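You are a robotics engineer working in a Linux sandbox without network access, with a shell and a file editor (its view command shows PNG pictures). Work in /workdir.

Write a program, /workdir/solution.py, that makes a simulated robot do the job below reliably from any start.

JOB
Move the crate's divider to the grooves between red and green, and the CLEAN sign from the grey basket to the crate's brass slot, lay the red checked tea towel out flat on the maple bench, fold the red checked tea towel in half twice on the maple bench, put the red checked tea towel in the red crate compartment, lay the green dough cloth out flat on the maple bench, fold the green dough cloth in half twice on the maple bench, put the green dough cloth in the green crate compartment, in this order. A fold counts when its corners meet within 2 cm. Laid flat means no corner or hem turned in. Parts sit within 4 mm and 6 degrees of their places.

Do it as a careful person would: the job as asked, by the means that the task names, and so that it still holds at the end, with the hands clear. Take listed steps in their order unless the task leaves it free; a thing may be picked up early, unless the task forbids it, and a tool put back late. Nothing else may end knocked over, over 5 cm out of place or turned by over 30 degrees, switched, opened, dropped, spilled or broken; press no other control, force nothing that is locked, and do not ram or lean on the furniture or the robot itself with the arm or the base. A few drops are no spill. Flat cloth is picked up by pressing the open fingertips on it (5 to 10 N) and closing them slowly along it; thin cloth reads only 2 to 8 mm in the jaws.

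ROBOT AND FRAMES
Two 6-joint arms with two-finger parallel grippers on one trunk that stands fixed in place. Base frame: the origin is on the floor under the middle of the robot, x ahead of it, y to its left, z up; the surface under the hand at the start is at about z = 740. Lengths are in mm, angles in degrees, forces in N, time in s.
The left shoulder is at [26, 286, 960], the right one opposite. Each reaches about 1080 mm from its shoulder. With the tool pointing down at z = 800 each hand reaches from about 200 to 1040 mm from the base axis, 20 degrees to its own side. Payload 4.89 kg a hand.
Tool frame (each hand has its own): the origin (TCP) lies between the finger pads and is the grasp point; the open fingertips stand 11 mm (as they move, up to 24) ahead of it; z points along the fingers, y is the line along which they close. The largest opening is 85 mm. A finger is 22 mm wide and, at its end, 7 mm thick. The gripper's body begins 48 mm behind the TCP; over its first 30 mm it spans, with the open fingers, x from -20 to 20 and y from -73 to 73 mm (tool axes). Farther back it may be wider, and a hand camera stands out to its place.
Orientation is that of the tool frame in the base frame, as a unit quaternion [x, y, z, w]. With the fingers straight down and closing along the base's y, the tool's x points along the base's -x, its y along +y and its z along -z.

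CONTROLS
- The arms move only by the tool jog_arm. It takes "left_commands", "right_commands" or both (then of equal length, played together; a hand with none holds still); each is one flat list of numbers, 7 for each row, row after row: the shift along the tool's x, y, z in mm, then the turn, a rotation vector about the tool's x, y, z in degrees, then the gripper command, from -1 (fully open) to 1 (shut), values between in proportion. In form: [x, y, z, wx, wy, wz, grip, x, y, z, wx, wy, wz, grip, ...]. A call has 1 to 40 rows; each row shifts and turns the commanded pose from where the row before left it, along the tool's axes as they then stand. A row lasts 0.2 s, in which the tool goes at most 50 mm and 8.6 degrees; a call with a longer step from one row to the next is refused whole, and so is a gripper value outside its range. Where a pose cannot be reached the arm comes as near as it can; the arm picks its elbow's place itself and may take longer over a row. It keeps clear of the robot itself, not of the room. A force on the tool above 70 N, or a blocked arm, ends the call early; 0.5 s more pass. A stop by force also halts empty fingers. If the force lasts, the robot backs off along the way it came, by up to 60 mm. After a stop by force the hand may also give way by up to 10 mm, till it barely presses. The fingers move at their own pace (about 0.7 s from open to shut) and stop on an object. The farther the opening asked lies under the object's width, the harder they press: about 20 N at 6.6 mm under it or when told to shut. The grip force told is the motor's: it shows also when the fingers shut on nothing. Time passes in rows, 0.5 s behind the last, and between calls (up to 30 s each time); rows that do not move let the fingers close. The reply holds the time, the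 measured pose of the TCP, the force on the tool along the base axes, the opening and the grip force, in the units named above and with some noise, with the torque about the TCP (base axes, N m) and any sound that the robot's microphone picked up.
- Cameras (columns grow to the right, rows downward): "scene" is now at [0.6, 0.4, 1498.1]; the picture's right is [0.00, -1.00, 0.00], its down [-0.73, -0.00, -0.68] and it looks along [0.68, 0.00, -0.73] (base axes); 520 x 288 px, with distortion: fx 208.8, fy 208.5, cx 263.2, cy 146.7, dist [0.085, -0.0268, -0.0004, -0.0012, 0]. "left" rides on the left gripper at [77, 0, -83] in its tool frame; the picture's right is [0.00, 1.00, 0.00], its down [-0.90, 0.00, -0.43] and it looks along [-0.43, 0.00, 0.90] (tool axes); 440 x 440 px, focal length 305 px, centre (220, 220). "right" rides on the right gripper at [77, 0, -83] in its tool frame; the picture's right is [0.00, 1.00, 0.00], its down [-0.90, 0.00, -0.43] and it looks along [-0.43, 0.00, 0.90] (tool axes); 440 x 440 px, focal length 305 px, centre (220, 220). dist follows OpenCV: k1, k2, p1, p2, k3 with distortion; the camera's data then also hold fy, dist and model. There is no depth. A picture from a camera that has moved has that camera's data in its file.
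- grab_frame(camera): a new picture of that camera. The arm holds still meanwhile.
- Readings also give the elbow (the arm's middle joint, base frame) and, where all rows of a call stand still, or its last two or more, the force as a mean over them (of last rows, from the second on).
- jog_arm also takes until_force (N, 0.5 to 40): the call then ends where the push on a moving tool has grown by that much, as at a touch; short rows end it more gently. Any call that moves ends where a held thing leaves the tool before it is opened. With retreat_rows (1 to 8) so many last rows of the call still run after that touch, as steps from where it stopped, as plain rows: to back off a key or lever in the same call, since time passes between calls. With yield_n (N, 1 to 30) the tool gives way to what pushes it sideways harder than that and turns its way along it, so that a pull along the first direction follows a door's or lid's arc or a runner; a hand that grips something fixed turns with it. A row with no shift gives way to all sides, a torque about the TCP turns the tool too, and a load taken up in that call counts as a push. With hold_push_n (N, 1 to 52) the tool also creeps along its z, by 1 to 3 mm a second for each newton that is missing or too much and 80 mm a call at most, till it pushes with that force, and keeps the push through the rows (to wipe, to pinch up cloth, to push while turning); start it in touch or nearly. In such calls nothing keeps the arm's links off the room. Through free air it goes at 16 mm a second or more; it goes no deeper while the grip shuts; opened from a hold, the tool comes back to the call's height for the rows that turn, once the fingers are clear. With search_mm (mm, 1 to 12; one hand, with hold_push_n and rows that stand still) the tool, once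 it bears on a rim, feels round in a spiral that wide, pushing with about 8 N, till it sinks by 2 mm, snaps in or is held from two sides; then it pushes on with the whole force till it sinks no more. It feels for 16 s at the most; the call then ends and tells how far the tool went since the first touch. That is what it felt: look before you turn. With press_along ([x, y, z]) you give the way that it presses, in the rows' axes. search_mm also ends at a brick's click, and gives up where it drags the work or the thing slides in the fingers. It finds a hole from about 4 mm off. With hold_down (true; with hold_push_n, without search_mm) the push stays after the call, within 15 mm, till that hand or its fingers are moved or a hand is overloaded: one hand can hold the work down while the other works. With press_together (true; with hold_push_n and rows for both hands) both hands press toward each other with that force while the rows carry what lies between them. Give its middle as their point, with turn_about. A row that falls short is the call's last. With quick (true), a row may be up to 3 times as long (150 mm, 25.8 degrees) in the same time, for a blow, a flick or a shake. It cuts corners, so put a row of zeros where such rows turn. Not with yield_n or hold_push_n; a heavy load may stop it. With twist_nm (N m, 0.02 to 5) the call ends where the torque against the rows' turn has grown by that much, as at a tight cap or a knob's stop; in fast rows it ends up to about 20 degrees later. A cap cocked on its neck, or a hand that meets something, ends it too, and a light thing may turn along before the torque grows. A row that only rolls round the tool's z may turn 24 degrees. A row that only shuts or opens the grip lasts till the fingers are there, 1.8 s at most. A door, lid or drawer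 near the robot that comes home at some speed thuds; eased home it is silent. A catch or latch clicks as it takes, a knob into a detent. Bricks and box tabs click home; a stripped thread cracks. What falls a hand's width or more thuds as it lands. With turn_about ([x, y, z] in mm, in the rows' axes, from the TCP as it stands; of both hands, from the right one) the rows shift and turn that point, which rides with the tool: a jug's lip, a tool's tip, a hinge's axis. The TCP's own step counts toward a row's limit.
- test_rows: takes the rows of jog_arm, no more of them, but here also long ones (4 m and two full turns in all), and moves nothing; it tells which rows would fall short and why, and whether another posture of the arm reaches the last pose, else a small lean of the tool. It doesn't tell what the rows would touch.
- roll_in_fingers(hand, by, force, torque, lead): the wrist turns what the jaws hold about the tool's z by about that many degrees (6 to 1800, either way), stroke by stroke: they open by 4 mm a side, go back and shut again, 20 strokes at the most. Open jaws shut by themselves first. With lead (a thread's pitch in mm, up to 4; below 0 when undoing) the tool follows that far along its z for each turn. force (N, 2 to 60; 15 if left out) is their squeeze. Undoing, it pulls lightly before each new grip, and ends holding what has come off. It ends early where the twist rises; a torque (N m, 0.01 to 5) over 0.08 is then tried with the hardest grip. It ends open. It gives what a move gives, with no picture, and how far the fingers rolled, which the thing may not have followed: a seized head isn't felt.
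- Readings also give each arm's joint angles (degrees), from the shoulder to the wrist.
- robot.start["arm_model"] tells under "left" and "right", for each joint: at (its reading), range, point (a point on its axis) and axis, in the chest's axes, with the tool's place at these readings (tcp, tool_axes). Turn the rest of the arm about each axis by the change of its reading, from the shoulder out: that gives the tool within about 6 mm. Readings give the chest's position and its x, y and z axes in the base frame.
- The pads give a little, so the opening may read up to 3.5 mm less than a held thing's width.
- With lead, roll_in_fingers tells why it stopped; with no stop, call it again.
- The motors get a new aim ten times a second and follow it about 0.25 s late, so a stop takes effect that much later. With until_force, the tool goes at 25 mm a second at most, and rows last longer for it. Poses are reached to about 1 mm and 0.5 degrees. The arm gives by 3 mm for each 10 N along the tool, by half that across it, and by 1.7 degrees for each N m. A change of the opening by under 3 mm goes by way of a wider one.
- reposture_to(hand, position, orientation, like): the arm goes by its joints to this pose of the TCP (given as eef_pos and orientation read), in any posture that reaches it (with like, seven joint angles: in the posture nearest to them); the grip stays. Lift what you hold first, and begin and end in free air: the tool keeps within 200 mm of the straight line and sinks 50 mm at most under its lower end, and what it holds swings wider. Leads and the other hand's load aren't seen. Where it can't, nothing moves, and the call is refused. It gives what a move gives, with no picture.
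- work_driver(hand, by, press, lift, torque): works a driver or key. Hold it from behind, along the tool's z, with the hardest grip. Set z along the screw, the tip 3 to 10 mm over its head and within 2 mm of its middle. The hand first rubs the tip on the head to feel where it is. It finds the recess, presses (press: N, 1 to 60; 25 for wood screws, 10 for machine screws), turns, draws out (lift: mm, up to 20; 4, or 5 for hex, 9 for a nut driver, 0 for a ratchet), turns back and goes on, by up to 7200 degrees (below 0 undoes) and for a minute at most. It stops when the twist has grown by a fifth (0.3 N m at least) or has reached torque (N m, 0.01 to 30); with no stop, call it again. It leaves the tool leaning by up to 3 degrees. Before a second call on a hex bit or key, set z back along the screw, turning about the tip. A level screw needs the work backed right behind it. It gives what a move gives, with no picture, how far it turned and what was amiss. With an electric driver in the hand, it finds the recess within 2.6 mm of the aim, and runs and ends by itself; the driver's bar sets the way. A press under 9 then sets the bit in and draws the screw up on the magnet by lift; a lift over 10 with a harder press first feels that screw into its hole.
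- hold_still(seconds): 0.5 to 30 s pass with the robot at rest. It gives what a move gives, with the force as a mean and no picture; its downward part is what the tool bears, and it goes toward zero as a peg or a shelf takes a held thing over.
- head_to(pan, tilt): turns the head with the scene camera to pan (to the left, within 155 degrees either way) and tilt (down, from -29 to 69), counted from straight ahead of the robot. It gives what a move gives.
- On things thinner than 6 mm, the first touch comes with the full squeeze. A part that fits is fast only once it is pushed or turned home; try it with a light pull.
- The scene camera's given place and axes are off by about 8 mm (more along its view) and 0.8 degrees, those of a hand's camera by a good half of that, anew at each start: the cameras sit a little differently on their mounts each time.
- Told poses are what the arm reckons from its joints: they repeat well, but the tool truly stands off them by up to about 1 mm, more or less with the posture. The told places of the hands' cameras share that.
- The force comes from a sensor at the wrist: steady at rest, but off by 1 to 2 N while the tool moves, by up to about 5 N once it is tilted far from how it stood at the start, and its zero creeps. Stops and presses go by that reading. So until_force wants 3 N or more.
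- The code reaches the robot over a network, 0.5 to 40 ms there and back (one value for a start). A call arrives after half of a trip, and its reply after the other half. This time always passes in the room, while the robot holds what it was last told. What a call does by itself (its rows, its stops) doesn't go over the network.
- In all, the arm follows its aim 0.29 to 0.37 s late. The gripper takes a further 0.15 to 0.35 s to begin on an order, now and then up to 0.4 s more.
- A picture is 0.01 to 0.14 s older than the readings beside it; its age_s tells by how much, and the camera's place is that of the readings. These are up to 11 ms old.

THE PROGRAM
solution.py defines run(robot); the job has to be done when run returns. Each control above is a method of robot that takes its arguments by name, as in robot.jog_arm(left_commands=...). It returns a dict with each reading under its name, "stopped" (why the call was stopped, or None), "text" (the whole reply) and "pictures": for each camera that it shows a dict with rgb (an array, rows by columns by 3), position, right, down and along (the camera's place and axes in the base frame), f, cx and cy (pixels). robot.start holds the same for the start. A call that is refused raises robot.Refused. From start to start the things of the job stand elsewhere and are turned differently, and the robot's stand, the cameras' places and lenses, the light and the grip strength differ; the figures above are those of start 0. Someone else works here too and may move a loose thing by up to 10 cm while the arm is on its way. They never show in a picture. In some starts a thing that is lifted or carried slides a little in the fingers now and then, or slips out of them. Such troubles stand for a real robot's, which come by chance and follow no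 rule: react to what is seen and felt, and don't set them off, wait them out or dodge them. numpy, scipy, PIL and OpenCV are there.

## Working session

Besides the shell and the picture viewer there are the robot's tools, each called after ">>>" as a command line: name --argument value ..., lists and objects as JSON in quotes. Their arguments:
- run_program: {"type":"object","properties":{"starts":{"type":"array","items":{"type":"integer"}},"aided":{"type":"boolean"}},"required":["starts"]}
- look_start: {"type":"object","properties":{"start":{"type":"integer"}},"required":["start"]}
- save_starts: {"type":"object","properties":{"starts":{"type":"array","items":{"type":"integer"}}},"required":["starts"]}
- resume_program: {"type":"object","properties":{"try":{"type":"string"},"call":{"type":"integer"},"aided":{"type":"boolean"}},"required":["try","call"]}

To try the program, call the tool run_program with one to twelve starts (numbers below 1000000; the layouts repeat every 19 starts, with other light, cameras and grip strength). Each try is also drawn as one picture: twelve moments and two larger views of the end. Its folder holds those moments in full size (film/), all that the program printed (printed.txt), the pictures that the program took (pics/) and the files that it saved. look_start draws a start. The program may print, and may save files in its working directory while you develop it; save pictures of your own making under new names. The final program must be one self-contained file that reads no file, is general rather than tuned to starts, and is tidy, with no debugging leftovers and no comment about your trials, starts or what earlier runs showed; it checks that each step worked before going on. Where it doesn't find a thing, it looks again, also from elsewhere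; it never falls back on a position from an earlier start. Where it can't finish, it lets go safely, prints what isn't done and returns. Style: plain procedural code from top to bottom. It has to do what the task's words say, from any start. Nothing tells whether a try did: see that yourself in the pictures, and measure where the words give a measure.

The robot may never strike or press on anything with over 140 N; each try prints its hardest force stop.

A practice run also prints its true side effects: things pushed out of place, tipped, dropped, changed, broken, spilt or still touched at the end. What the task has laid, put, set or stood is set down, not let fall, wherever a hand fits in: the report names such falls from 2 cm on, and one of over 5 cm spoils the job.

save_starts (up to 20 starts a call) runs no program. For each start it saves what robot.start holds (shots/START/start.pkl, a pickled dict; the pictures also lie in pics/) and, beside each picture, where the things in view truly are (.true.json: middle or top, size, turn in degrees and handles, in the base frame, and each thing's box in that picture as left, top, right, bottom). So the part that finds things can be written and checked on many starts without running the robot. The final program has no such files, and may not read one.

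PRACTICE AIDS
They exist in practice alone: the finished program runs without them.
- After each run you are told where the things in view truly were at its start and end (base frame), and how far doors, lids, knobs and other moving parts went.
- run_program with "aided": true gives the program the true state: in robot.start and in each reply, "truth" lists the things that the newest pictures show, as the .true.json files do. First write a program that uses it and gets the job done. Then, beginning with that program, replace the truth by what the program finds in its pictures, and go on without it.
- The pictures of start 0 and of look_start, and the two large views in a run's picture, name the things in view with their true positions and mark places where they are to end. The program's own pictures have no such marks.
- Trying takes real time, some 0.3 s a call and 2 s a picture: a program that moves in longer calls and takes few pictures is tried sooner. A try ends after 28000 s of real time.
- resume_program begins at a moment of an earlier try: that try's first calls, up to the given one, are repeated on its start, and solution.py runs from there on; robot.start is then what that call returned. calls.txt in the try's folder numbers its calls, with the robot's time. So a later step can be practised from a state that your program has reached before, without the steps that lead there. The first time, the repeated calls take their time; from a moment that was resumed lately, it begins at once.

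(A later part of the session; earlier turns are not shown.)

```bash
cd /workdir && cat src/g_flat.py src/h_fold.py
```

```text
# ---------------------------------------------------------------- laying a cloth out flat

def make_room():
    """Slide the crate to the right and the basket to the left, so that a cloth can be spread between them."""
    near, right = state["bench"]
    x, y = max(near + 230, 560), 380.0
    while spare("right", at((x + 45, y - 90), BASKET_RIM + TIPS), tool(90)) < 5:
        y -= 10
    aside = max(right + 135, min(-440, y - 750))
    slide("crate", np.array([max(near + 255, 580), aside, 180 * round(state["crate"][2] / 180)]))
    slide("basket", np.array([x, max(y, aside + 735), 180]))
    state["work"] = state["cloth"] = np.array([max(near + 200, 590), (state["crate"][1] + state["basket"][1]) / 2 + 6])


def basket_grips(picture, cloth):
    """Grips on the two corners of a cloth that lie toward the basket's middle, or None."""
    basket = state["basket"]
    spots = grid((0, 0), 200, 0, CELL)[..., :2]
    rgb = sample(picture, np.dstack([world(basket, spots), np.full(spots.shape[:2], FLOOR + 12)]))
    own, other = (dyed_like(rgb, each) & within(spots, BASKET_HALF - 8)
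                  for each in (cloth, TOWEL if cloth is DOUGH_CLOTH else DOUGH_CLOTH))
    if own.sum() * CELL ** 2 < 1500:
        return None
    body = shrunk(grown(own, 30), 30 - cloth["border"])
    fit_for = (cv2.blur(body.astype(np.float32), (13, 33)) > 0.85) & within(spots, BASKET_HALF - (57, 27))
    if other.sum() * CELL ** 2 > 1500:
        fit_for &= ~grown(other, 45)
    if not fit_for.any():
        return None
    inward = -np.sign(spots[own][:, 0].mean())
    points = [world(basket, spots[fit_for][(spots[fit_for] @ (0.5 * inward, side)).argmax()]) for side in (-1, 1)]
    grips = {hand: (point, reaching(hand, at(point, BASKET_RIM), tool(yaw), yaw))
             for hand, point, yaw in zip(HANDS, points, (basket[2] + 90, basket[2] - 90))}
    return grips if points[0][1] - points[1][1] > 140 else {"left": grips["left"]}


def edge_grips(outline, cloth, lay):
    """Grips just inside the two corners of the outline's best edge, and the heading in which that edge faces."""
    corners, options = corners_of(outline), []
    for first, second in zip(corners, np.roll(corners, -1, axis=0)):
        along = unit(second - first)
        facing = heading(along) - 90
        points = [on_cloth(outline, corner + side * 18 * along + 30 * across(along), across(along))
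                  for corner, side in ((first, 1), (second, -1))]
        if gap(*points) > (120 if abs(along[1]) > 0.75 else 240):
            blunt = sum(abs(angle_at(outline, corner, 30) - 95) for corner in (first, second))
            score = 40 * way(facing) @ way(lay) - blunt - 0.5 * abs(gap(first, second) - cloth["size"][0])
            options.append((score, pair(*points), facing))
    tip = corners[np.linalg.norm(corners - outline.mean(axis=0), axis=1).argmax()]
    inward = unit(outline.mean(axis=0) - tip)
    lone = {"right": (on_cloth(outline, tip + 35 * inward, inward), tool(heading(inward) % 180 - 90))}
    return max(options + [(-1e3, lone, heading(-inward))], key=lambda option: option[0])[1:]


def on_cloth(outline, point, closing):
    """The place nearest to a point at which both open fingertips stand on the cloth."""
    spots = grid(point, 60, 0, 4)[..., :2].reshape(-1, 2)
    for spot in spots[np.argsort(np.linalg.norm(spots - point, axis=1))]:
        if all(cv2.pointPolygonTest(outline.astype(np.float32), tuple(spot + side * 13 * closing), True) > 9 for side in (1, -1)):
            return spot
    return point


def lay_out(grips, cloth, facing):
    """Lift a cloth by an edge, draw that edge taut, drag the cloth down on the bench and smooth the edge out."""
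    length, drop = np.array(cloth["size"]) - 30
    line = grips["left"][0] - grips["right"][0] if len(grips) == 2 else way(facing % 180 + 90) * length
    spin = (180 - heading(line)) % 180 - 90
    lay = 180 * (abs(wrap(facing + spin)) > 90)
    goal = moved(grips, state["work"], spin)
    follow([over(grips, lay, 0, 0.45 * drop + 50),
            over(moved(grips, 0.6 * middle_of(grips) + 0.4 * state["work"], spin / 2), lay, 0, drop + 60),
            over(goal, lay, -100, drop + 50)], 180, rest=3)
    slack = length - np.linalg.norm(line)
    if slack > 20 and holds(grips):
        step = over(moved(goal, state["work"], 0, slack), lay, -100, drop + 50)
        move({hand: [step[hand]] for hand in grips}, speed=15, until_force=3.5)
        span = gap(*(pose(hand)[0] + pose(hand)[1][:, 2] * TIPS for hand in HANDS))
        goal = moved(goal, state["work"], 0, span - np.linalg.norm(line) - 10)
    end = drop / 2 - 75
    follow([over(goal, lay, *step) for step in ((end - drop, drop + 30), (end - drop + 10, drop - 14), (end - 30, 44, -9),
                                                (end + 3, 24, -9), (end, 7, -9))], 150)
    if holds(grips):
        gather(goal, 60, 5, 9, {hand: way(lay) * 80 + unit(point - middle_of(goal)) * 12 for hand, (point, _) in goal.items()})
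    else:
        set_jaws({hand: 60 for hand in grips}, rest=0)
    state["cloth"] = state["work"]
    return lay


def fetch(cloth):
    """Take a cloth from the basket to the bench."""
    for _ in range(4):
        travel({"right": parked("right")})
        grips = basket_grips(find("basket"), cloth)
        if grips is None or pinch(grips, 42, FLOOR + 3):
            break
    if grips is not None:
        lay_out(grips, cloth, 180)


def lay_flat(cloth):
    """Lay a cloth out by one edge after the other until it lies flat. Gives its corners."""
    lay = 180
    for _ in range(10):
        outline = see(cloth, 500)
        if outline is None:
            fetch(cloth)
        elif lies_flat(outline, cloth):
            return corners_of(outline)
        else:
            grips, facing = edge_grips(outline, cloth, lay + 180)
            lay = lay_out(grips, cloth, facing) if pinch(grips, 46) else facing
    raise RuntimeError(f"the {cloth['name']} does not lie flat")


# ---------------------------------------------------------------- folding and stowing
# A fold is made by pinching up its crease, lifting until the halves hang side by side, and dragging them down together.

def comb_out(grips, lay, height, lean):
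    """Open leaning fingers and draw them up and ahead, so that the held crease tips forward."""
    follow([over(grips, lay, 0, height + z, lean, 30) for z in (8, 9, 10)]
           + [over(grips, lay, 24, height + 31, lean), over(grips, lay, 65, height + 80)], 100)


def fold_once(cloth, corners):
    """Fold the flat cloth with the crease to the left. Gives the new corners, or None where it failed."""
    near, far = (corners[0] + corners[3]) / 2, (corners[1] + corners[2]) / 2
    along = unit(far - near)
    grips = pair(near + along * 14, far - along * 14)
    if not pinch(grips, K['w1']):
        return None
    drop = cloth["size"][0] / 2
    goal, start = moved(grips, state["work"] + (0, 105), -heading(along)), -drop - 85
    follow([over(grips, 90, 0, 0.6 * drop), over(goal, 90, start + drop / 2, drop + 10), over(goal, 90, start, drop + 5)],
           150, rest=2)
    follow([over(goal, 90, start + ahead, z) for ahead, z in
            ((25, drop - 30), (70, drop - 80), (80, drop - 45), (drop + 20, 30), (drop + 40, 14), (drop + 85, 12))], 130)
    set_jaws({hand: 45 for hand in grips}, rest=0)
    return corners_of(see(cloth, 400))


def fold_again(cloth, corners):
    """Fold the halved cloth with the crease on the far side. Gives the new corners, or None where it failed."""
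    right, left = (corners[0] + corners[1]) / 2, (corners[2] + corners[3]) / 2
    along = unit(left - right)
    grips = pair(right + along * 22 + across(along) * K['bias'], left - along * 16 + across(along) * K['bias'])
    closed, loose = ({hand: grips[hand]} for hand in HANDS)
    settle_on(grips, OPEN, BENCH + 25)
    follow([over(closed, 0, 0, 0)], 100)
    gather(closed, 0, 5, 4.5)
    follow([over(closed, 0, 0, 50)], 100)
    follow([over(loose, 0, 0, 0)], 100)
    gather(loose, K['w2'], 4.2, 4.5)
    if K['w2']:
        follow([over(loose, 0, 0, 6), *(over(loose, 0, 0, 6.5 + index % 2 / 2, 0, w) for index, w in enumerate((30, 22, 15, 8, 0, 0, 0)))], 100)
    if not lifts(grips):
        return None
    drop = cloth["size"][1] / 2 - 44
    goal, start = moved(grips, state["work"] + (60, 0), 90 - heading(along)), -drop - 60
    follow([over(goal, 0, start + drop / 2, drop + 20, 12), over(goal, 0, start, drop + 20, 25)], 130, rest=2)
    lag('hang',cloth)
    follow([over(goal, 0, start + ahead, z, lean) for ahead, z, lean in
            ((25, drop - 25, 25), (55, drop - 55, 35), (drop + 10, 22, 45), (drop + 60, 18, 45))], 110)
    comb_out(goal, 0, 18, 45)
    return corners_of(see(cloth, 340))


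def stow(cloth, corners):
    """Take the folded cloth by its last crease and draw it over the wall into its compartment."""
    along = unit(corners[2] - corners[1])
    point = corners[1] + (corners[2] - corners[1]) * K['part'] + across(along) * 34
    grips = {"right": (point, tool(heading(along)))}
    if not pinch(grips, 80, BENCH + 12, 5):
        return False
    crate, side = state["crate"], cloth["side"]
    lay, drop = (crate[2] + 90) % 180 - 90, cloth["size"][1] / 2 - 37
    wall = min((world(crate, (side * u, 0)) for u in (3, CRATE_ENDS[side])), key=lambda point: point[0])
    goal = moved(grips, wall + way(lay + 90) * ((point - corners.mean(axis=0)) @ along), lay + 90 - heading(along))
    follow([over(grips, lay, -40, drop + 110), over(goal, lay, -40, drop + 110), over(goal, lay, -40, drop + 60, 15)], 130, rest=2)
    lag('carry',cloth)
    follow([over(goal, lay, *step) for step in ((-15, drop + 32, 15), (50, drop - 10, 22), (drop - 10, 42, 30), (drop + 16, 25, 30))], 100)
    comb_out(goal, lay, 25, 30)
    find("crate")
```

```bash
cd /workdir && cat exp/dbg.py exp/c4.py exp/e26.py mkr.py mk.sh lg.sh
```

```text
# ---- development aids
import time, pickle, os, sys
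ARM_MODEL={'left': {'at': [14.47, 18.26, 0.0, 79.54, 97.82, 89.97, 14.44], 'range': [[-170.0, 170.0], [-95.0, 112.0], [0.0, 0.0], [2.0, 164.0], [-66.0, 273.0], [-170.0, 170.0], [-175.0, 175.0]], 'point': [[60.0, 420.0, 0.0], [25.5, 286.4, 0.0], [25.5, 286.4, 0.0], [187.2, 380.0, 403.6], [563.2, 282.9, 350.4], [531.5, 160.0, 350.4], [628.4, 134.9, 250.5]], 'axis': [[0.0, 0.0, -1.0], [0.2498, 0.9683, 0.0], [0.0, 0.0, 0.0], [0.2498, 0.9683, 0.0], [-0.2498, -0.9683, 0.0], [0.9683, -0.2498, 0.0005], [-0.0003, 0.0007, 1.0]], 'slides': [False, False, False, False, False, False, False], 'tcp': [628.4, 134.8, 108.4], 'tool_axes': [[-1.0, 0.0005, -0.0003], [0.0005, 1.0, -0.0007], [0.0003, -0.0007, -1.0]]}, 'right': {'at': [-4.58, -6.0, 0.0, 110.67, 104.7, 89.98, -4.6], 'range': [[-170.0, 170.0], [-95.0, 112.0], [0.0, 0.0], [2.0, 164.0], [-66.0, 273.0], [-170.0, 170.0], [-175.0, 175.0]], 'point': [[60.0, -420.0, 0.0], [71.0, -282.4, 0.0], [71.0, -282.4, 0.0], [16.3, -409.5, 422.7], [394.3, -439.8, 323.4], [404.4, -313.2, 323.4], [504.1, -321.1, 223.4]], 'axis': [[0.0, 0.0, 1.0], [0.0798, 0.9968, 0.0], [0.0, 0.0, 0.0], [0.0798, 0.9968, 0.0], [-0.0798, -0.9968, 0.0], [-0.9968, 0.0798, -0.0004], [0.0004, 0.0002, -1.0]], 'slides': [False, False, False, False, False, False, False], 'tcp': [504.2, -321.1, 81.4], 'tool_axes': [[-1.0, -0.0004, -0.0004], [-0.0004, 1.0, 0.0002], [0.0004, 0.0002, -1.0]]}}
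D={'n':0,'calls':0,'truth':{},'t0':time.time(),'verbose':True}
np.set_printoptions(precision=1,suppress=True,linewidth=200)
class Spy:
    def __init__(s,r):
        s.r=r; s.start=dict(r.start); s.Refused=r.Refused
        s.start.setdefault('arm_model',ARM_MODEL); s.keep(s.start)
        if 'left_eef_pos' not in s.start: s.start.update({k:v for k,v in s.hold_still(seconds=0.5).items() if k!='pictures'})
    def keep(s,o):
        for t in o.get('truth') or []: D['truth'][t['name']]=t
    def __getattr__(s,n):
        def f(**k):
            t0=time.time(); o=getattr(s.r,n)(**k); s.keep(o); D['calls']+=1
            if n=='grab_frame':
                c=k['camera']; p=dict(o['pictures'][c]); p['truth']=o.get('truth'); p['cam']=c
                p['poses']={h:pose(h) for h in HANDS}; p['open']={h:opening(h) for h in HANDS}
                p['state']={a:b for a,b in state.items() if a not in('robot','reply')}
                p['who']=[sys._getframe(i).f_code.co_name for i in (1,2,3)]
                pickle.dump(p,open('p%03d_%s.pkl'%(D['calls'],c),'wb'))
                if D['verbose']: print('  #%d pic %s'%(D['calls'],c))
            elif n=='jog_arm' and (D['verbose'] or o['stopped'] or any('reach' in a for a in o)):
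                hs=[h for h in HANDS if h+'_commands' in k]
                extra={a:b for a,b in o.items() if not a.startswith(('left_','right_','chest','head','left joints','right joints')) and a not in('text','truth','pictures','clock','stopped')}
                print('  #%d jog %dr %.0fs t=%.0f'%(D['calls'],len(k[hs[0]+'_commands'])//7,time.time()-t0,o['clock']),*['%s %s F%s o%s g%s'%(h[0],o[h+'_eef_pos'],o[h+'_wrist_force'],o[h+'_opening'],o[h+'_gripper_force']) for h in hs],(o['stopped'] or '')[:70],[a[:50] for a in extra if not a.startswith('stopped')] or '')
            return o
        return f
def dwake(robot):
    robot=Spy(robot); wake(robot)
    for h in HANDS: state['width'][h]=0.0 if robot.start[h+'_gripper_force']>3 else min(85,robot.start[h+'_opening'])
    return robot
def T(n):
    return [v for k,v in D['truth'].items() if n in k][0]
def snap(c): return state['robot'].grab_frame(camera=c)['pictures'][c]
def tell(n):
    if D['truth']: print('  TRUTH',{k:v for k,v in T(n).items() if k not in('box','corners')})
def variant():
    return int(np.argmin([gap(p,state['robot'].start['left_eef_pos']) for p in [[628.4, 134.8, 1068.5], [600.3, 233.2, 1030.5], [543.5, 136.8, 1027.5], [630.9, 188.4, 1074.5], [628.2, 204.2, 1002.9], [554.3, 215.7, 988.9], [530.4, 179.8, 995.0], [544.7, 133.7, 1014.6], [544.3, 133.6, 1072.3], [628.3, 208.9, 1020.6], [627.1, 226.9, 1059.6], [540.0, 151.4, 1050.5]]]))
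import builtins, json
def print(*a,**k):
    with open('log.txt','a') as f: builtins.print(*a,file=f)
def rec(**k):
    with open('rec.jsonl','a') as f: f.write(json.dumps(k,default=lambda x:np.asarray(x).tolist())+'\n')
def TP(n):
    t=T(n); q=np.array([*t['centre'][:2],t['yaw']-90.]); return at(world(q,({'l':6.5,'b':-6.2}.get(n[0],0),0)),q[2])
def df(a,b): return np.array([*local(b,a[:2]),wrap(a[2]-b[2])])
def spy(*names):
    def short(x):
        if isinstance(x,dict): return 'pic' if 'rgb' in x else '{'+' '.join('%s:%s'%(k,short(v)) for k,v in x.items())[:260]+'}'
        if isinstance(x,np.ndarray): return ' '.join(str(x).split()) if x.size<=8 else 'arr'
        if isinstance(x,(list,tuple)): return '('+' '.join(short(v) for v in x[:6])+')'
        if callable(x): return ''
        return '%.2f'%x if isinstance(x,(float,np.floating)) else str(x)
    def wrapf(n,f):
        def g(*a,**k):
            r=f(*a,**k); print('> %s #%d t=%.0f'%(n,D['calls'],state['reply']['clock']),short(a)[:110],'->',short(r)); return r
        return g
    for n in names: globals()[n]=wrapf(n,globals()[n])
import traceback
def guarded(f):
    def run(robot):
        try: f(robot)
        except Exception: print('## CRASH',traceback.format_exc()[-900:])
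    return run
K={}
def C(cloth): return np.array(T(cloth['name'])['own_corners'])
def spread(cloth):
    c=C(cloth); return round(max(gap(a,b) for a in c for b in c))
def seed(): return int(abs(sum(state['robot'].start['left_eef_pos'])*10))
def v3(v): return '(%d,%d,%d)'%tuple(np.round(v))
def head(tag,cloth): return '== %s %s #%d t=%.0f'%(tag,cloth['name'][:3],D['calls'],state['reply']['clock'])
def order(cloth):
    c=C(cloth); i=np.argsort(c[:,0]); n=sorted(i[:2],key=lambda k:c[k,1]); f=sorted(i[2:],key=lambda k:c[k,1])
    D['order']=[f[1],f[0],n[0],n[1]]
def layers(cloth):
    c=C(cloth)[D['order']]; return 'in-out far %s near %s  top-bot %s'%(v3(c[1]-c[0]),v3(c[2]-c[3]),v3(c[3]-c[0]))
def lag(tag,cloth):
    if D['truth']: snap('right'); print('==   ',tag,layers(cloth),[opening(h) for h in HANDS])
def watch():
    def after(name,g):
        f=globals()[name]
        def w(*a,**k):
            r=f(*a,**k)
            if D['truth']: g(r,*a)
            return r
        globals()[name]=w
    def seen(o,cloth,dist):
        if dist==500 and o is not None: D.setdefault('lays',[]).append('%d/%d%s'%(T(cloth['name'])['lies_open']*100,T(cloth['name'])['top_z']-740,D.pop('op',''))); order(cloth)
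    after('see',seen)
    after('lifts',lambda r,g,*a:D.update(op=D.get('op','')+('' if r else 'x')))
    after('lay_flat',lambda r,c:print(head('flat',c),*D.pop('lays')))
    after('fold_once',lambda r,c,q:print(head('F1',c),r is not None and sides_of(r).round(),layers(c).split('  ')[0]))
    after('fold_again',lambda r,c,q:print(head('F2',c),r is not None and sides_of(r).round(),layers(c),'S',spread(c)))
    after('stow',lambda r,c,q:print(head('ST',c),layers(c),'S',spread(c),T(c['name'])['lies_open'],T(c['name'])['top_z']))
def corner_grips(q,ids,depth=29,lean=25):
    g={}
    for h,i in zip(HANDS,ids):
        inw=unit(unit(q[i-1]-q[i])+unit(q[i-3]-q[i])); g[h]=(q[i]+inw*depth,tool(heading(inw),lean))
    return g
def order2(cloth):
    c=C(cloth); i=np.argsort(c[:,0]); n=sorted(i[:2],key=lambda k:-c[k,2]); f=[[j for j in i[2:] if (j-k)%2][0] for k in n]
    D['order']=[f[1],f[0],n[0],n[1]]
def rel(tag,cloth):
    snap('right'); p,R=pose('right'); print('==   ',tag,*[v3(c-p-R[:,2]*24) for c in C(cloth)[D['order']]],[opening(h) for h in HANDS])
def result(tag,cloth):
    q=corners_of(see(cloth,340)); print(head(tag,cloth),sides_of(q).round(),layers(cloth),'S',spread(cloth),T(cloth['name'])['top_z']); return q
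def foldH(cloth,q,depth=29,lean=25):
    g=corner_grips(q,(3,0),depth,lean); settle_on(g,85); gather(g,0,5,6); rel('gathered',cloth); snap('left')
    L=cloth['size'][1]-depth*.7; e=unit(q[1]+q[2]-q[0]-q[3]); G=moved(g,middle_of(g),-heading(e))
    follow([over(g,0,30,L/2),over(G,0,30,L+30)],130,rest=2); rel('hang',cloth)
    follow([over(G,0,45,L-15),over(G,0,L+20,60),over(G,0,L+50,60),over(G,0,L*.8+50,L*.4),over(G,0,L*.5+50,L*.45),over(G,0,L*.2+60,70)],130,rest=2); rel('over',cloth); snap('left')
    t=C(cloth)[D['order'][:2],:2].mean(0); G=moved(G,middle_of(G)+t+depth*way(45)-G['right'][0])
    follow([over(G,0,5,40),over(G,0,0,16)],80,rest=2); rel('down',cloth)
    set_jaws({h:50 for h in g},rest=0); rel('open',cloth)
    return result('F2',cloth)
@guarded
def run(robot):
    robot=dwake(robot); D['verbose']=False; k=seed(); watch()
    survey(); make_room()
    K.update(w1=40,bias=3,w2=[0,40][k%2],part=[.33,.45][k//2%2]); print('##',K)
    for cloth in (TOWEL,DOUGH_CLOTH):
        fetch(cloth)
        for _ in range(2):
            q=fold_once(cloth,lay_flat(cloth))
            if q is not None: break
        q=fold_again(cloth,q)
        if q is None: q=fold_again(cloth,corners_of(see(cloth,400)))
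        stow(cloth,q)
# python3 mkr.py RUN START PIC < body
exec(open('/workdir/lib.py').read())
import base64,subprocess
p=P(glob.glob('/workdir/runs/%03d_start%s/p%03d_*.pkl'%(int(sys.argv[1]),sys.argv[2],int(sys.argv[3])))[0])
def lit(x): return 'np.array(%r)'%x.tolist() if isinstance(x,np.ndarray) else '{'+','.join('%r:%s'%(k,lit(v)) for k,v in x.items())+'}' if isinstance(x,dict) else repr(float(x) if isinstance(x,np.floating) else x)
body=''.join('    '+l for l in sys.stdin)
open('/workdir/exp/r.py','w').write("@guarded\ndef run(robot):\n    robot=dwake(robot); D['verbose']=False; state.update(%s)\n%s"%(lit(p['state']),body))
subprocess.call(['/workdir/mk.sh','r'])
#!/bin/bash
cd /workdir; cat src/*.py exp/dbg.py exp/c4.py exp/$1.py > solution.py; python3 -m pyflakes solution.py 2>/dev/null | grep undefined; python3 -c "import ast;ast.parse(open('solution.py').read())"
for d in /workdir/runs/$1_*; do echo ${d##*_}; grep -E "^(==|##)" $d/log.txt | sed -e 's/ t=/ /; s/real=[0-9]* //; s/seen \[[^]]*\] //; s/, /,/g; s/^== //; s/\.0 / /g' ; done
```

```bash
cd /workdir && cat src/c_find.py src/d_crate.py
```

```text
# ---------------------------------------------------------------- finding the bench, the crate and the basket
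# A place is (x, y, heading). The crate's lies between the middle grooves and points to the green end;
# the basket's lies in its middle and points to the sign's pocket.

FLOOR, CRATE_RIM, BASKET_RIM = 746.0, 790.0, 795.0
RED, GREEN = -1, 1
CRATE_ENDS = {RED: 200.0, GREEN: 176.0}
CRATE_SIDE = 122.0
CRATE_WALL = 7.0
BASKET_HALF = np.array([192.3, 117.5])
STRIP, END_GROOVES = 10.0, -174.0
SLOT, POCKET = 188.5, 199.2
DIVIDER_HALF, DIVIDER_TOP, SIGN_TOP = 120.5, 812.0, 816.0
GREENNESS, REDNESS, WARMTH = np.array([-1, 1, 0]), np.array([1, -2, 1]), np.array([1, 0, -1])


def hue(rgb, kind):
    """How strongly each pixel has a kind of colour, whatever its brightness."""
    return (rgb @ kind.astype(np.float32)) / (rgb.sum(axis=-1, dtype=np.float32) + 30)


def is_green(rgb):
    return (hue(rgb, GREENNESS) > 0.035) & (rgb[..., 1] > 1.08 * rgb[..., 2])


def is_red(rgb):
    return (hue(rgb, REDNESS) > 0.16) & (rgb[..., 2] > 0.4 * rgb[..., 1])


def is_wood(rgb):
    plain = (hue(rgb, GREENNESS) < -0.02) & (hue(rgb, REDNESS) < 0.06) & (rgb[..., 0] > 50)
    return plain & (hue(rgb, WARMTH) > 0.55 * np.median(hue(rgb, WARMTH)[plain] if plain.any() else 1))


def within(points, half):
    return (np.abs(points) < half).all(axis=-1)


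def search(picture, middle, reach, z, angles, layers, stencils):
    """Place at which stencils best match layers of the picture seen from above, and the share that matches."""
    table = grid(middle, reach + 270, z, 6)
    seen = [layer.astype(np.float32) for layer in layers(sample(picture, table))]
    best = (-np.inf, None)
    for angle in angles:
        shapes = [shape.astype(np.float32) for shape in
                  stencils(local(np.array([0, 0, angle]), grid((0, 0), 270, z, 6)[..., :2]))]
        score = sum(cv2.matchTemplate(layer, shape, cv2.TM_CCORR) for layer, shape in zip(seen, shapes))
        row, column = np.unravel_index(score.argmax(), score.shape)
        share = score.max() / sum(shape.clip(0).sum() for shape in shapes)
        if share > best[0]:
            best = (share, at(table[row + 45, column + 45], angle))
    return best[1], best[0]


def crate_stencils(points):
    inside = np.array([CRATE_ENDS[GREEN], CRATE_SIDE])
    return [2.0 * (within(points, inside) & (side * points[..., 0] > 0)) - within(points, inside + 35)
            for side in (GREEN, RED)]


def basket_stencils(points):
    return [1.0 * within(points, BASKET_HALF + 22) - 2.0 * within(points, BASKET_HALF) + 0.9 * within(points, BASKET_HALF - 25)]


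def crate_edges(eye):
    """Rows (u, v, z, outward u, outward v, colour) on the outlines of the painted floors, as seen from a place."""
    width = CRATE_SIDE
    rows = []
    for side, length in CRATE_ENDS.items():
        for v in np.arange(-108, 109, 6):
            if state["divider"] is None or side * state["divider"] < 50:
                rows.append((side * length, v, FLOOR if side * eye[0] < length else CRATE_RIM, side, 0, side))
            if state["divider"] == END_GROOVES or side * eye[0] > 25:
                rows.append((side * STRIP, v, FLOOR, -side, 0, side))
        for u, wall in itertools.product(np.arange(24, 150, 5), (1, -1)):
            rows.append((side * u, wall * width, FLOOR if wall * eye[1] < width else CRATE_RIM, 0, wall, side))
    return np.array(rows, float)


def basket_edges(eye):
    """Rows like those of the crate, on the outline of the basket's rim against the bench."""
    length, width = BASKET_HALF
    rows = []
    for side in (1, -1):
        if side * eye[1] < width + 20:
            rows += [(u, side * width, BASKET_RIM, 0, side, 0) for u in np.arange(-160, 161, 8)]
        if side * eye[0] < length + 20:
            rows += [(side * length, v, BASKET_RIM, side, 0, 0) for v in np.arange(-88, 89, 4) if side < 0 or abs(v) > 44]
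    return np.array(rows, float)


def trace(picture, place, edges, span):
    """Those edges that show within a span of where a place puts them, and their pixels."""
    steps = np.linspace(-span - 4, span + 4, 81)
    lines = world(place, edges[:, None, :2] + edges[:, None, 3:5] * steps[:, None])
    lines = np.dstack([lines, np.repeat(edges[:, 2:3], len(steps), axis=1)])
    rgb = sample(picture, lines, picture["rgb"].astype(np.float32))
    colour = edges[:, 5:]
    light = rgb.sum(axis=-1).mean(axis=1, keepdims=True) + 30
    value = np.select([colour > 0, colour < 0], [rgb @ GREENNESS / light, rgb @ REDNESS / light], -hue(rgb, WARMTH))
    pitch = steps[1] - steps[0]
    fall = -ndimage.gaussian_filter1d(value, 1.5 / pitch, order=1, mode="nearest") / pitch
    peak = fall[:, 1:-1].argmax(axis=1) + 1
    before, top, after = (fall[np.arange(len(edges)), peak + k] for k in (-1, 0, 1))
    offset = steps[peak] + pitch * np.clip((after - before) / (4 * top - 2 * before - 2 * after + 1e-9), -1, 1)
    good = (top > 0.012) & (np.abs(offset) < span) & (rgb.max(axis=-1).min(axis=1) > 5)
    found = np.column_stack([world(place, edges[:, :2] + edges[:, 3:5] * offset[:, None]), edges[:, 2]])
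    return edges[good], project(picture, found[good])


def fit(pictures, place, outline, remount=False):
    """Refine a place, and on request the mounting of the camera, so that an outline matches the pictures."""
    def misses(values, traces):
        error = values[3:] if remount else np.zeros(6)
        parts = [error / [15, 15, 15, 1.5, 1.5, 1.5] * span / 3, (values[:3] - place) / 200]
        for picture, (edges, pixels) in zip(pictures, traces):
            if len(edges):
                points = local(values[:3], on_level(remounted(picture, error), pixels, edges[:, 2:3]))
                parts.append(((points - edges[:, :2]) * edges[:, 3:5]).sum(axis=1))
        return np.concatenate(parts)

    values = np.concatenate([place, np.zeros(6 * remount)])
    for span in (24, 14, 6, 3):
        seen = [remounted(picture, values[3:]) if remount else picture for picture in pictures]
        models = [outline(local(values[:3], picture["position"][:2])) for picture in seen]
        traces = [trace(picture, values[:3], edges, span) for picture, edges in zip(seen, models)]
        values = optimize.least_squares(misses, values, args=(traces,), loss="cauchy", f_scale=span / 5).x
    shown = sum(within(project(picture, np.column_stack([world(values[:3], edges[:, :2]), edges[:, 2]])) - 220, 215).sum()
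                for picture, edges in zip(seen, models))
    share = (np.abs(misses(values, traces)[9:]) < 2.5).sum() / max(shown, 80)
    return values[:3], values[3:], share


def crate_in(picture, middle, reach):
    """Rough place of the crate in a picture, or None."""
    place, share = search(picture, middle, reach, FLOOR + 8, range(0, 360, 5),
                          lambda rgb: (is_green(rgb), is_red(rgb)), crate_stencils)
    return place if share > 0.3 else None


def basket_in(picture, middle, reach):
    """Rough place of the basket in a picture, or None."""
    place, share = search(picture, middle, reach, BASKET_RIM - 10, range(90, 270, 4),
                          lambda rgb: (is_wood(rgb),), basket_stencils)
    return place if share > 0.15 else None


def bench_in(picture, crate):
    """x of the bench's near edge and y of its right edge, or None."""
    table = grid((750, -100), 900, BENCH, 5)
    rgb = sample(picture, table)
    wood = is_wood(rgb) & (rgb[..., 0] > 0.62 * np.median(rgb[130:170, 170:230, 0]))
    wood |= within(local(crate, table[..., :2]), (215, 140))
    stencil = np.full((56, 136), -2.0, np.float32)
    stencil[16:, 16:] = 1
    score = cv2.matchTemplate(wood.astype(np.float32), stencil, cv2.TM_CCORR)[:140, :150]
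    row, column = np.unravel_index(score.argmax(), score.shape)
    return table[row + 16, column + 16, :2] if score.max() > 0.25 * (stencil > 0).sum() else None


def divider_in(picture, crate):
    """In which grooves the divider stands, as u along the crate, or None."""
    def band(us, z, half):
        return sample(picture, np.array([[at(world(crate, (u, v)), z) for v in np.linspace(-half, half, 19)] for u in us]))

    if not is_red(band([END_GROOVES - 8, END_GROOVES - 14], FLOOR, 90)).mean() > 0.4:
        return END_GROOVES
    plate, strip = band([0], CRATE_RIM, 100), band([-STRIP + 3, STRIP - 3], FLOOR, 100)
    floors = is_red(band([-30, -50], FLOOR, 90)).mean() + is_green(band([30, 50], FLOOR, 90)).mean()
    return 0 if floors > 1.6 and np.median(plate[..., 1]) < 0.9 * np.median(strip[..., 1], axis=1).max() else None


THINGS = {"crate": ("right", crate_in, crate_edges), "basket": ("left", basket_in, basket_edges)}


def overview():
    """Rough places of the bench's corner, the crate and the basket, from the head's camera."""
    for pan, aside in ((None, 400), (0, 330), (-20, 450), (20, 450)):
        travel({hand: (at((600, side * aside), 1200), tool()) for hand, side in zip(HANDS, (1, -1))}, OPEN, rest=1)
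        if pan is not None:
            state["robot"].head_to(pan=pan, tilt=48)
        picture = photo("scene")
        found = {"crate": crate_in(picture, (750, -100), 500), "basket": basket_in(picture, (650, 330), 330)}
        found["bench"] = None if found["crate"] is None else bench_in(picture, found["crate"])
        if all(place is not None for place in found.values()):
            return found
    raise RuntimeError("the " + " and the ".join(name for name in found if found[name] is None) + " cannot be seen")


def survey():
    """Find the bench, the crate and the basket, and learn from them how the hands' cameras sit."""
    for extra in (0, 60, 120):
        rough = overview()
        state["divider"] = END_GROOVES
        pictures = {name: [] for name in THINGS}
        for yaw, distance, aside in ((-70, 510, 0), (0, 340, 100), (0, 340, -100), (70, 450, 0)):
            travel({hand: viewpoint(hand, at(rough[name][:2] + (aside, 0), 765), distance + extra, yaw)
                    for name, (hand, _, _) in THINGS.items()}, rest=2)
            for name, (hand, _, _) in THINGS.items():
                state["mounts"][hand] = np.zeros(6)
                pictures[name].append(photo(hand))
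        shares = []
        for name, (hand, finder, outline) in THINGS.items():
            place = finder(pictures[name][0], rough[name], 130)
            state[name], state["mounts"][hand], share = fit(
                pictures[name], rough[name] if place is None else place, outline, remount=True)
            shares.append(share)
        if min(shares) > 0.8:
            state["bench"] = rough["bench"] + (state["crate"] - rough["crate"])[:2]
            state["homes"] = {name: state[name] for name in THINGS}
            return
    raise RuntimeError("the crate and the basket cannot be measured")


def find(name):
    """Look for the crate or the basket from above and note its place. Gives the picture."""
    hand, finder, outline = THINGS[name]
    middle = state[name]
    for yaw, distance in ((0, 440), (50, 520), (-50, 500), (0, 480)):
        picture = look(hand, at(middle, 765), distance, yaw)
        place = finder(picture, middle, 150)
        if place is not None:
            place, _, share = fit([picture], place, outline)
            if share > 0.4 and gap(place[:2], middle[:2]) < 60:
                state[name] = place
                return picture
        middle = overview()[name] if place is None else place
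    raise RuntimeError(f"the {name} cannot be found")


# ---------------------------------------------------------------- making room, the divider and the sign

def lower(hand, z, push=6.0):
    """Lower a hand to a height, or until it touches something. Gives the height that it reached."""
    move({hand: [(at(pose(hand)[0], z), None, None)]}, speed=25, until_force=push)
    return pose(hand)[0][2]


def rise(hand, z=CLEAR, width=None):
    move({hand: [(at(pose(hand)[0], z), None, width)]}, speed=140)


def take(hand, position, orientation, width, clearance):
    """Come down over a thin upright plate and shut on it. Tells whether it is held."""
    travel({hand: (position + UP * clearance, orientation)}, width, rest=2)
    if lower(hand, position[2]) < position[2] + 3:
        set_jaws({hand: 0}, rest=0)
        if 1 < opening(hand) < 11:
            return True
        set_jaws({hand: width}, rest=0)
    rise(hand)
    return False


def slide(name, goal):
    """Slide the crate or the basket over the bench to a place, holding it by a long wall."""
    hand = THINGS[name][0]
    side, rim, spots = {"crate": (CRATE_SIDE + CRATE_WALL / 2, CRATE_RIM, (-130, -85, -38, 38, 85, 130)),
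                        "basket": (BASKET_HALF[1] - 2, BASKET_RIM, (0, 60, 120))}[name]
    for attempt in range(6):
        change = at(goal[:2] - state[name][:2], wrap(goal[2] - state[name][2]))
        if np.linalg.norm(change[:2]) < 15 + 5 * attempt and abs(change[2]) < 6 + 3 * attempt:
            return
        change[2] += np.clip(change[2], -5, 5) * min(attempt, 1)
        count = int(max(np.linalg.norm(change[:2]) / 22, abs(change[2]) / 6)) + 1
        places = [state[name] + change * part for part in np.linspace(0, 1, count + 1)]
        plans = []
        for u, v, flip in itertools.product(spots, (side, -side), (0, 180)):
            path = [(at(world(place, (u, v)), rim + 6), tool(place[2] + flip), None) for place in places]
            ease = min(spare(hand, position + UP * 80, orientation) for position, orientation, _ in path)
            plans.append((min(ease, 30) * 10 - abs(u) - abs(wrap(places[0][2] + flip)) / 4 - abs(path[0][0][1]) / 9, path))
        path = max(plans, key=lambda plan: plan[0])[1]
        if take(hand, *path[0][:2], 26, 24):
            move({hand: path[1:]}, speed=130)
            set_jaws({hand: 26}, rest=0)
            state[name] = np.array(goal, float)
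        find(name)
    raise RuntimeError(f"the {name} cannot be moved")


def upright(xy, z, yaws):
    """Of some headings for the right hand's camera, that with which the arm stands best at a place."""
    return max(yaws, key=lambda yaw: spare("right", at(xy, z), tool(yaw)) - abs(wrap(yaw)) / 100)


def hover(u, flip, z):
    """Hold the right hand over the crate and find the crate from there."""
    for _ in range(3):
        crate = state["crate"]
        travel({"right": (at(world(crate, (u, 0)), z), tool(crate[2] + flip))}, rest=3)
        place, _, share = fit([photo("right")], crate, crate_edges)
        if share > 0.25:
            state["crate"] = place
            return
        travel({"right": viewpoint("right", at(crate, 765), 520)}, rest=2)
        picture = photo("right")
        place = crate_in(picture, crate, 150)
        if place is not None:
            state["crate"] = fit([picture], place, crate_edges)[0]
    raise RuntimeError("the crate cannot be found")


def ease_divider_in(flip, grip):
    """Work the held divider into the grooves, first one lower corner and then the other. Tells whether it went down."""
    crate = state["crate"]

    def held(u, v, z, tilt, yaw):
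        twist = turn(UP * yaw) @ turn(at(way(crate[2]) * -tilt, 0))
        corner = at(world(crate, (u, DIVIDER_HALF + v)), CRATE_RIM + z)
        return corner + twist @ at(way(crate[2] - 90) * DIVIDER_HALF, grip - FLOOR), twist @ tool(crate[2] + flip), None

    sway = [1, -1] * 3 + [0]
    first = [held(5 * side, -2.5, z, 4.5, 0) for side, z in zip(sway, np.linspace(-2, -10, 7))]
    shove = [held(0, 4.5, -11, 4.5, 0), held(0, 3.2, -11, 4.5, 0)]
    second = [held(0, 3.2, -11, tilt, 1.3 * side) for side, tilt in zip(sway, np.linspace(2.2, 0, 7))]
    move({"right": [held(0, -2.5, 12, 4.5, 0)]}, speed=100)
    stopped = move({"right": first + shove + second}, speed=20, until_force=10)
    return not stopped and lower("right", grip - 3, 12) < grip + 8


def regrip_divider(flip, grip):
    """Stand the held divider aslant on the crate's floor and take it anew at the right height."""
    travel({"right": (at(world(state["crate"], (-90, 0)), grip + 35), tool(state["crate"][2] + flip + 25))}, height=grip + 90)
    lower("right", grip - 6, 10)
    set_jaws({"right": 13}, rest=0)
    lower("right", grip)
    set_jaws({"right": 0}, rest=0)


def feel_sign_in(grip):
    """Set the held sign down into the brass slot, trying places round about where it meets the rim."""
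    crate = state["crate"]
    offsets = sorted(itertools.product((0, 1.4, -1.4, 2.8), (0, 2, -2, 4, -4, 6, -6)), key=lambda o: np.hypot(1.8 * o[0], o[1]))
    for offset in offsets:
        move({"right": [(at(pose("right")[0], grip + 56), None, None),
                        (at(world(crate, np.add((SLOT, 0), offset)), grip + 56), tool(crate[2] - 90), None)]}, 100, rest=1)
        if opening("right") < 1:
            break
        if lower("right", grip - 2, 7) < grip + 22:
            return True
    return False


def height_of(spot, yaw, top):
    """Press lightly on an upright plate with shut fingers. Gives the height of what they met."""
    rise("right", pose("right")[0][2] + 45)
    move({"right": [(at(spot, pose("right")[0][2] - 1), tool(yaw), 0)]}, rest=3)
    z = lower("right", top + TIPS - 5, 5) - TIPS
    rise("right")
    return z


def move_divider():
    grip = DIVIDER_TOP - 12
    for _ in range(4):
        u = state["divider"] = divider_in(find("crate"), state["crate"])
        crate = state["crate"]
        flip = upright(crate, grip, (crate[2] + 90, crate[2] - 90)) - crate[2]
        if u is not None and take("right", at(world(crate, (u, 0)), grip), tool(crate[2] + flip), 22, 42):
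            move({"right": [(pose("right")[0] + UP * 55, None, None)]}, speed=60)
            state["divider"] = None
            for _ in range(4):
                hover(0, flip, grip + 125)
                if opening("right") < 2 or ease_divider_in(flip, grip):
                    break
                regrip_divider(flip, grip)
            set_jaws({"right": 22}, rest=0)
            state["divider"] = 0
            if abs(height_of(pose("right")[0], state["crate"][2] + flip, DIVIDER_TOP) - DIVIDER_TOP) < 3:
                return
    raise RuntimeError("the divider does not go into the grooves")


def sign_in(picture, basket):
    """Middle of the sign's top edge, or None."""
    table = np.array([[at(world(basket, (POCKET + u, v)), SIGN_TOP) for v in np.arange(-45, 45.1, 0.25)]
                      for u in np.arange(-8, 8.1, 0.25)])
    pale = sample(picture, table).min(axis=-1).astype(np.float32)
    stencil = np.pad(np.ones((17, 241), np.float32), ((10, 10), (24, 24)))
    score = cv2.matchTemplate(pale, stencil, cv2.TM_CCOEFF_NORMED)
    row, column = np.unravel_index(score.argmax(), score.shape)
    return table[row + 18, column + 144, :2] if score.max() > 0.5 else None


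def move_sign():
    grip = BASKET_RIM + TIPS + 3
    for _ in range(4):
        goal = state["basket"].copy()
        while spare("right", at(world(goal, (POCKET, 0)) + (0, 40), grip + 110), tool(90)) < 10:
            goal[1] -= 20
        slide("basket", goal)
        basket, crate = state["basket"], state["crate"]
        travel({"left": (at((640, 450), 1280), tool()),
                "right": (at(world(basket, (POCKET, 0)) + (0, 25), grip + 85), tool(basket[2] - 90))}, OPEN, rest=2)
        spot = sign_in(photo("right"), basket)
        if spot is not None and take("right", at(spot, grip), tool(basket[2] - 90), 24, 25):
            move({"right": [(pose("right")[0] + UP * 55, None, None)]}, speed=60)
            hover(SLOT, -90, grip + 120)
            feel_sign_in(grip)
            set_jaws({"right": 22}, rest=0)
            if abs(height_of(pose("right")[0], state["crate"][2] - 90, SIGN_TOP) - SIGN_TOP) < 3:
                return
        travel({"right": parked("right")})
        find("basket")
    raise RuntimeError("the sign does not go into the slot")
```

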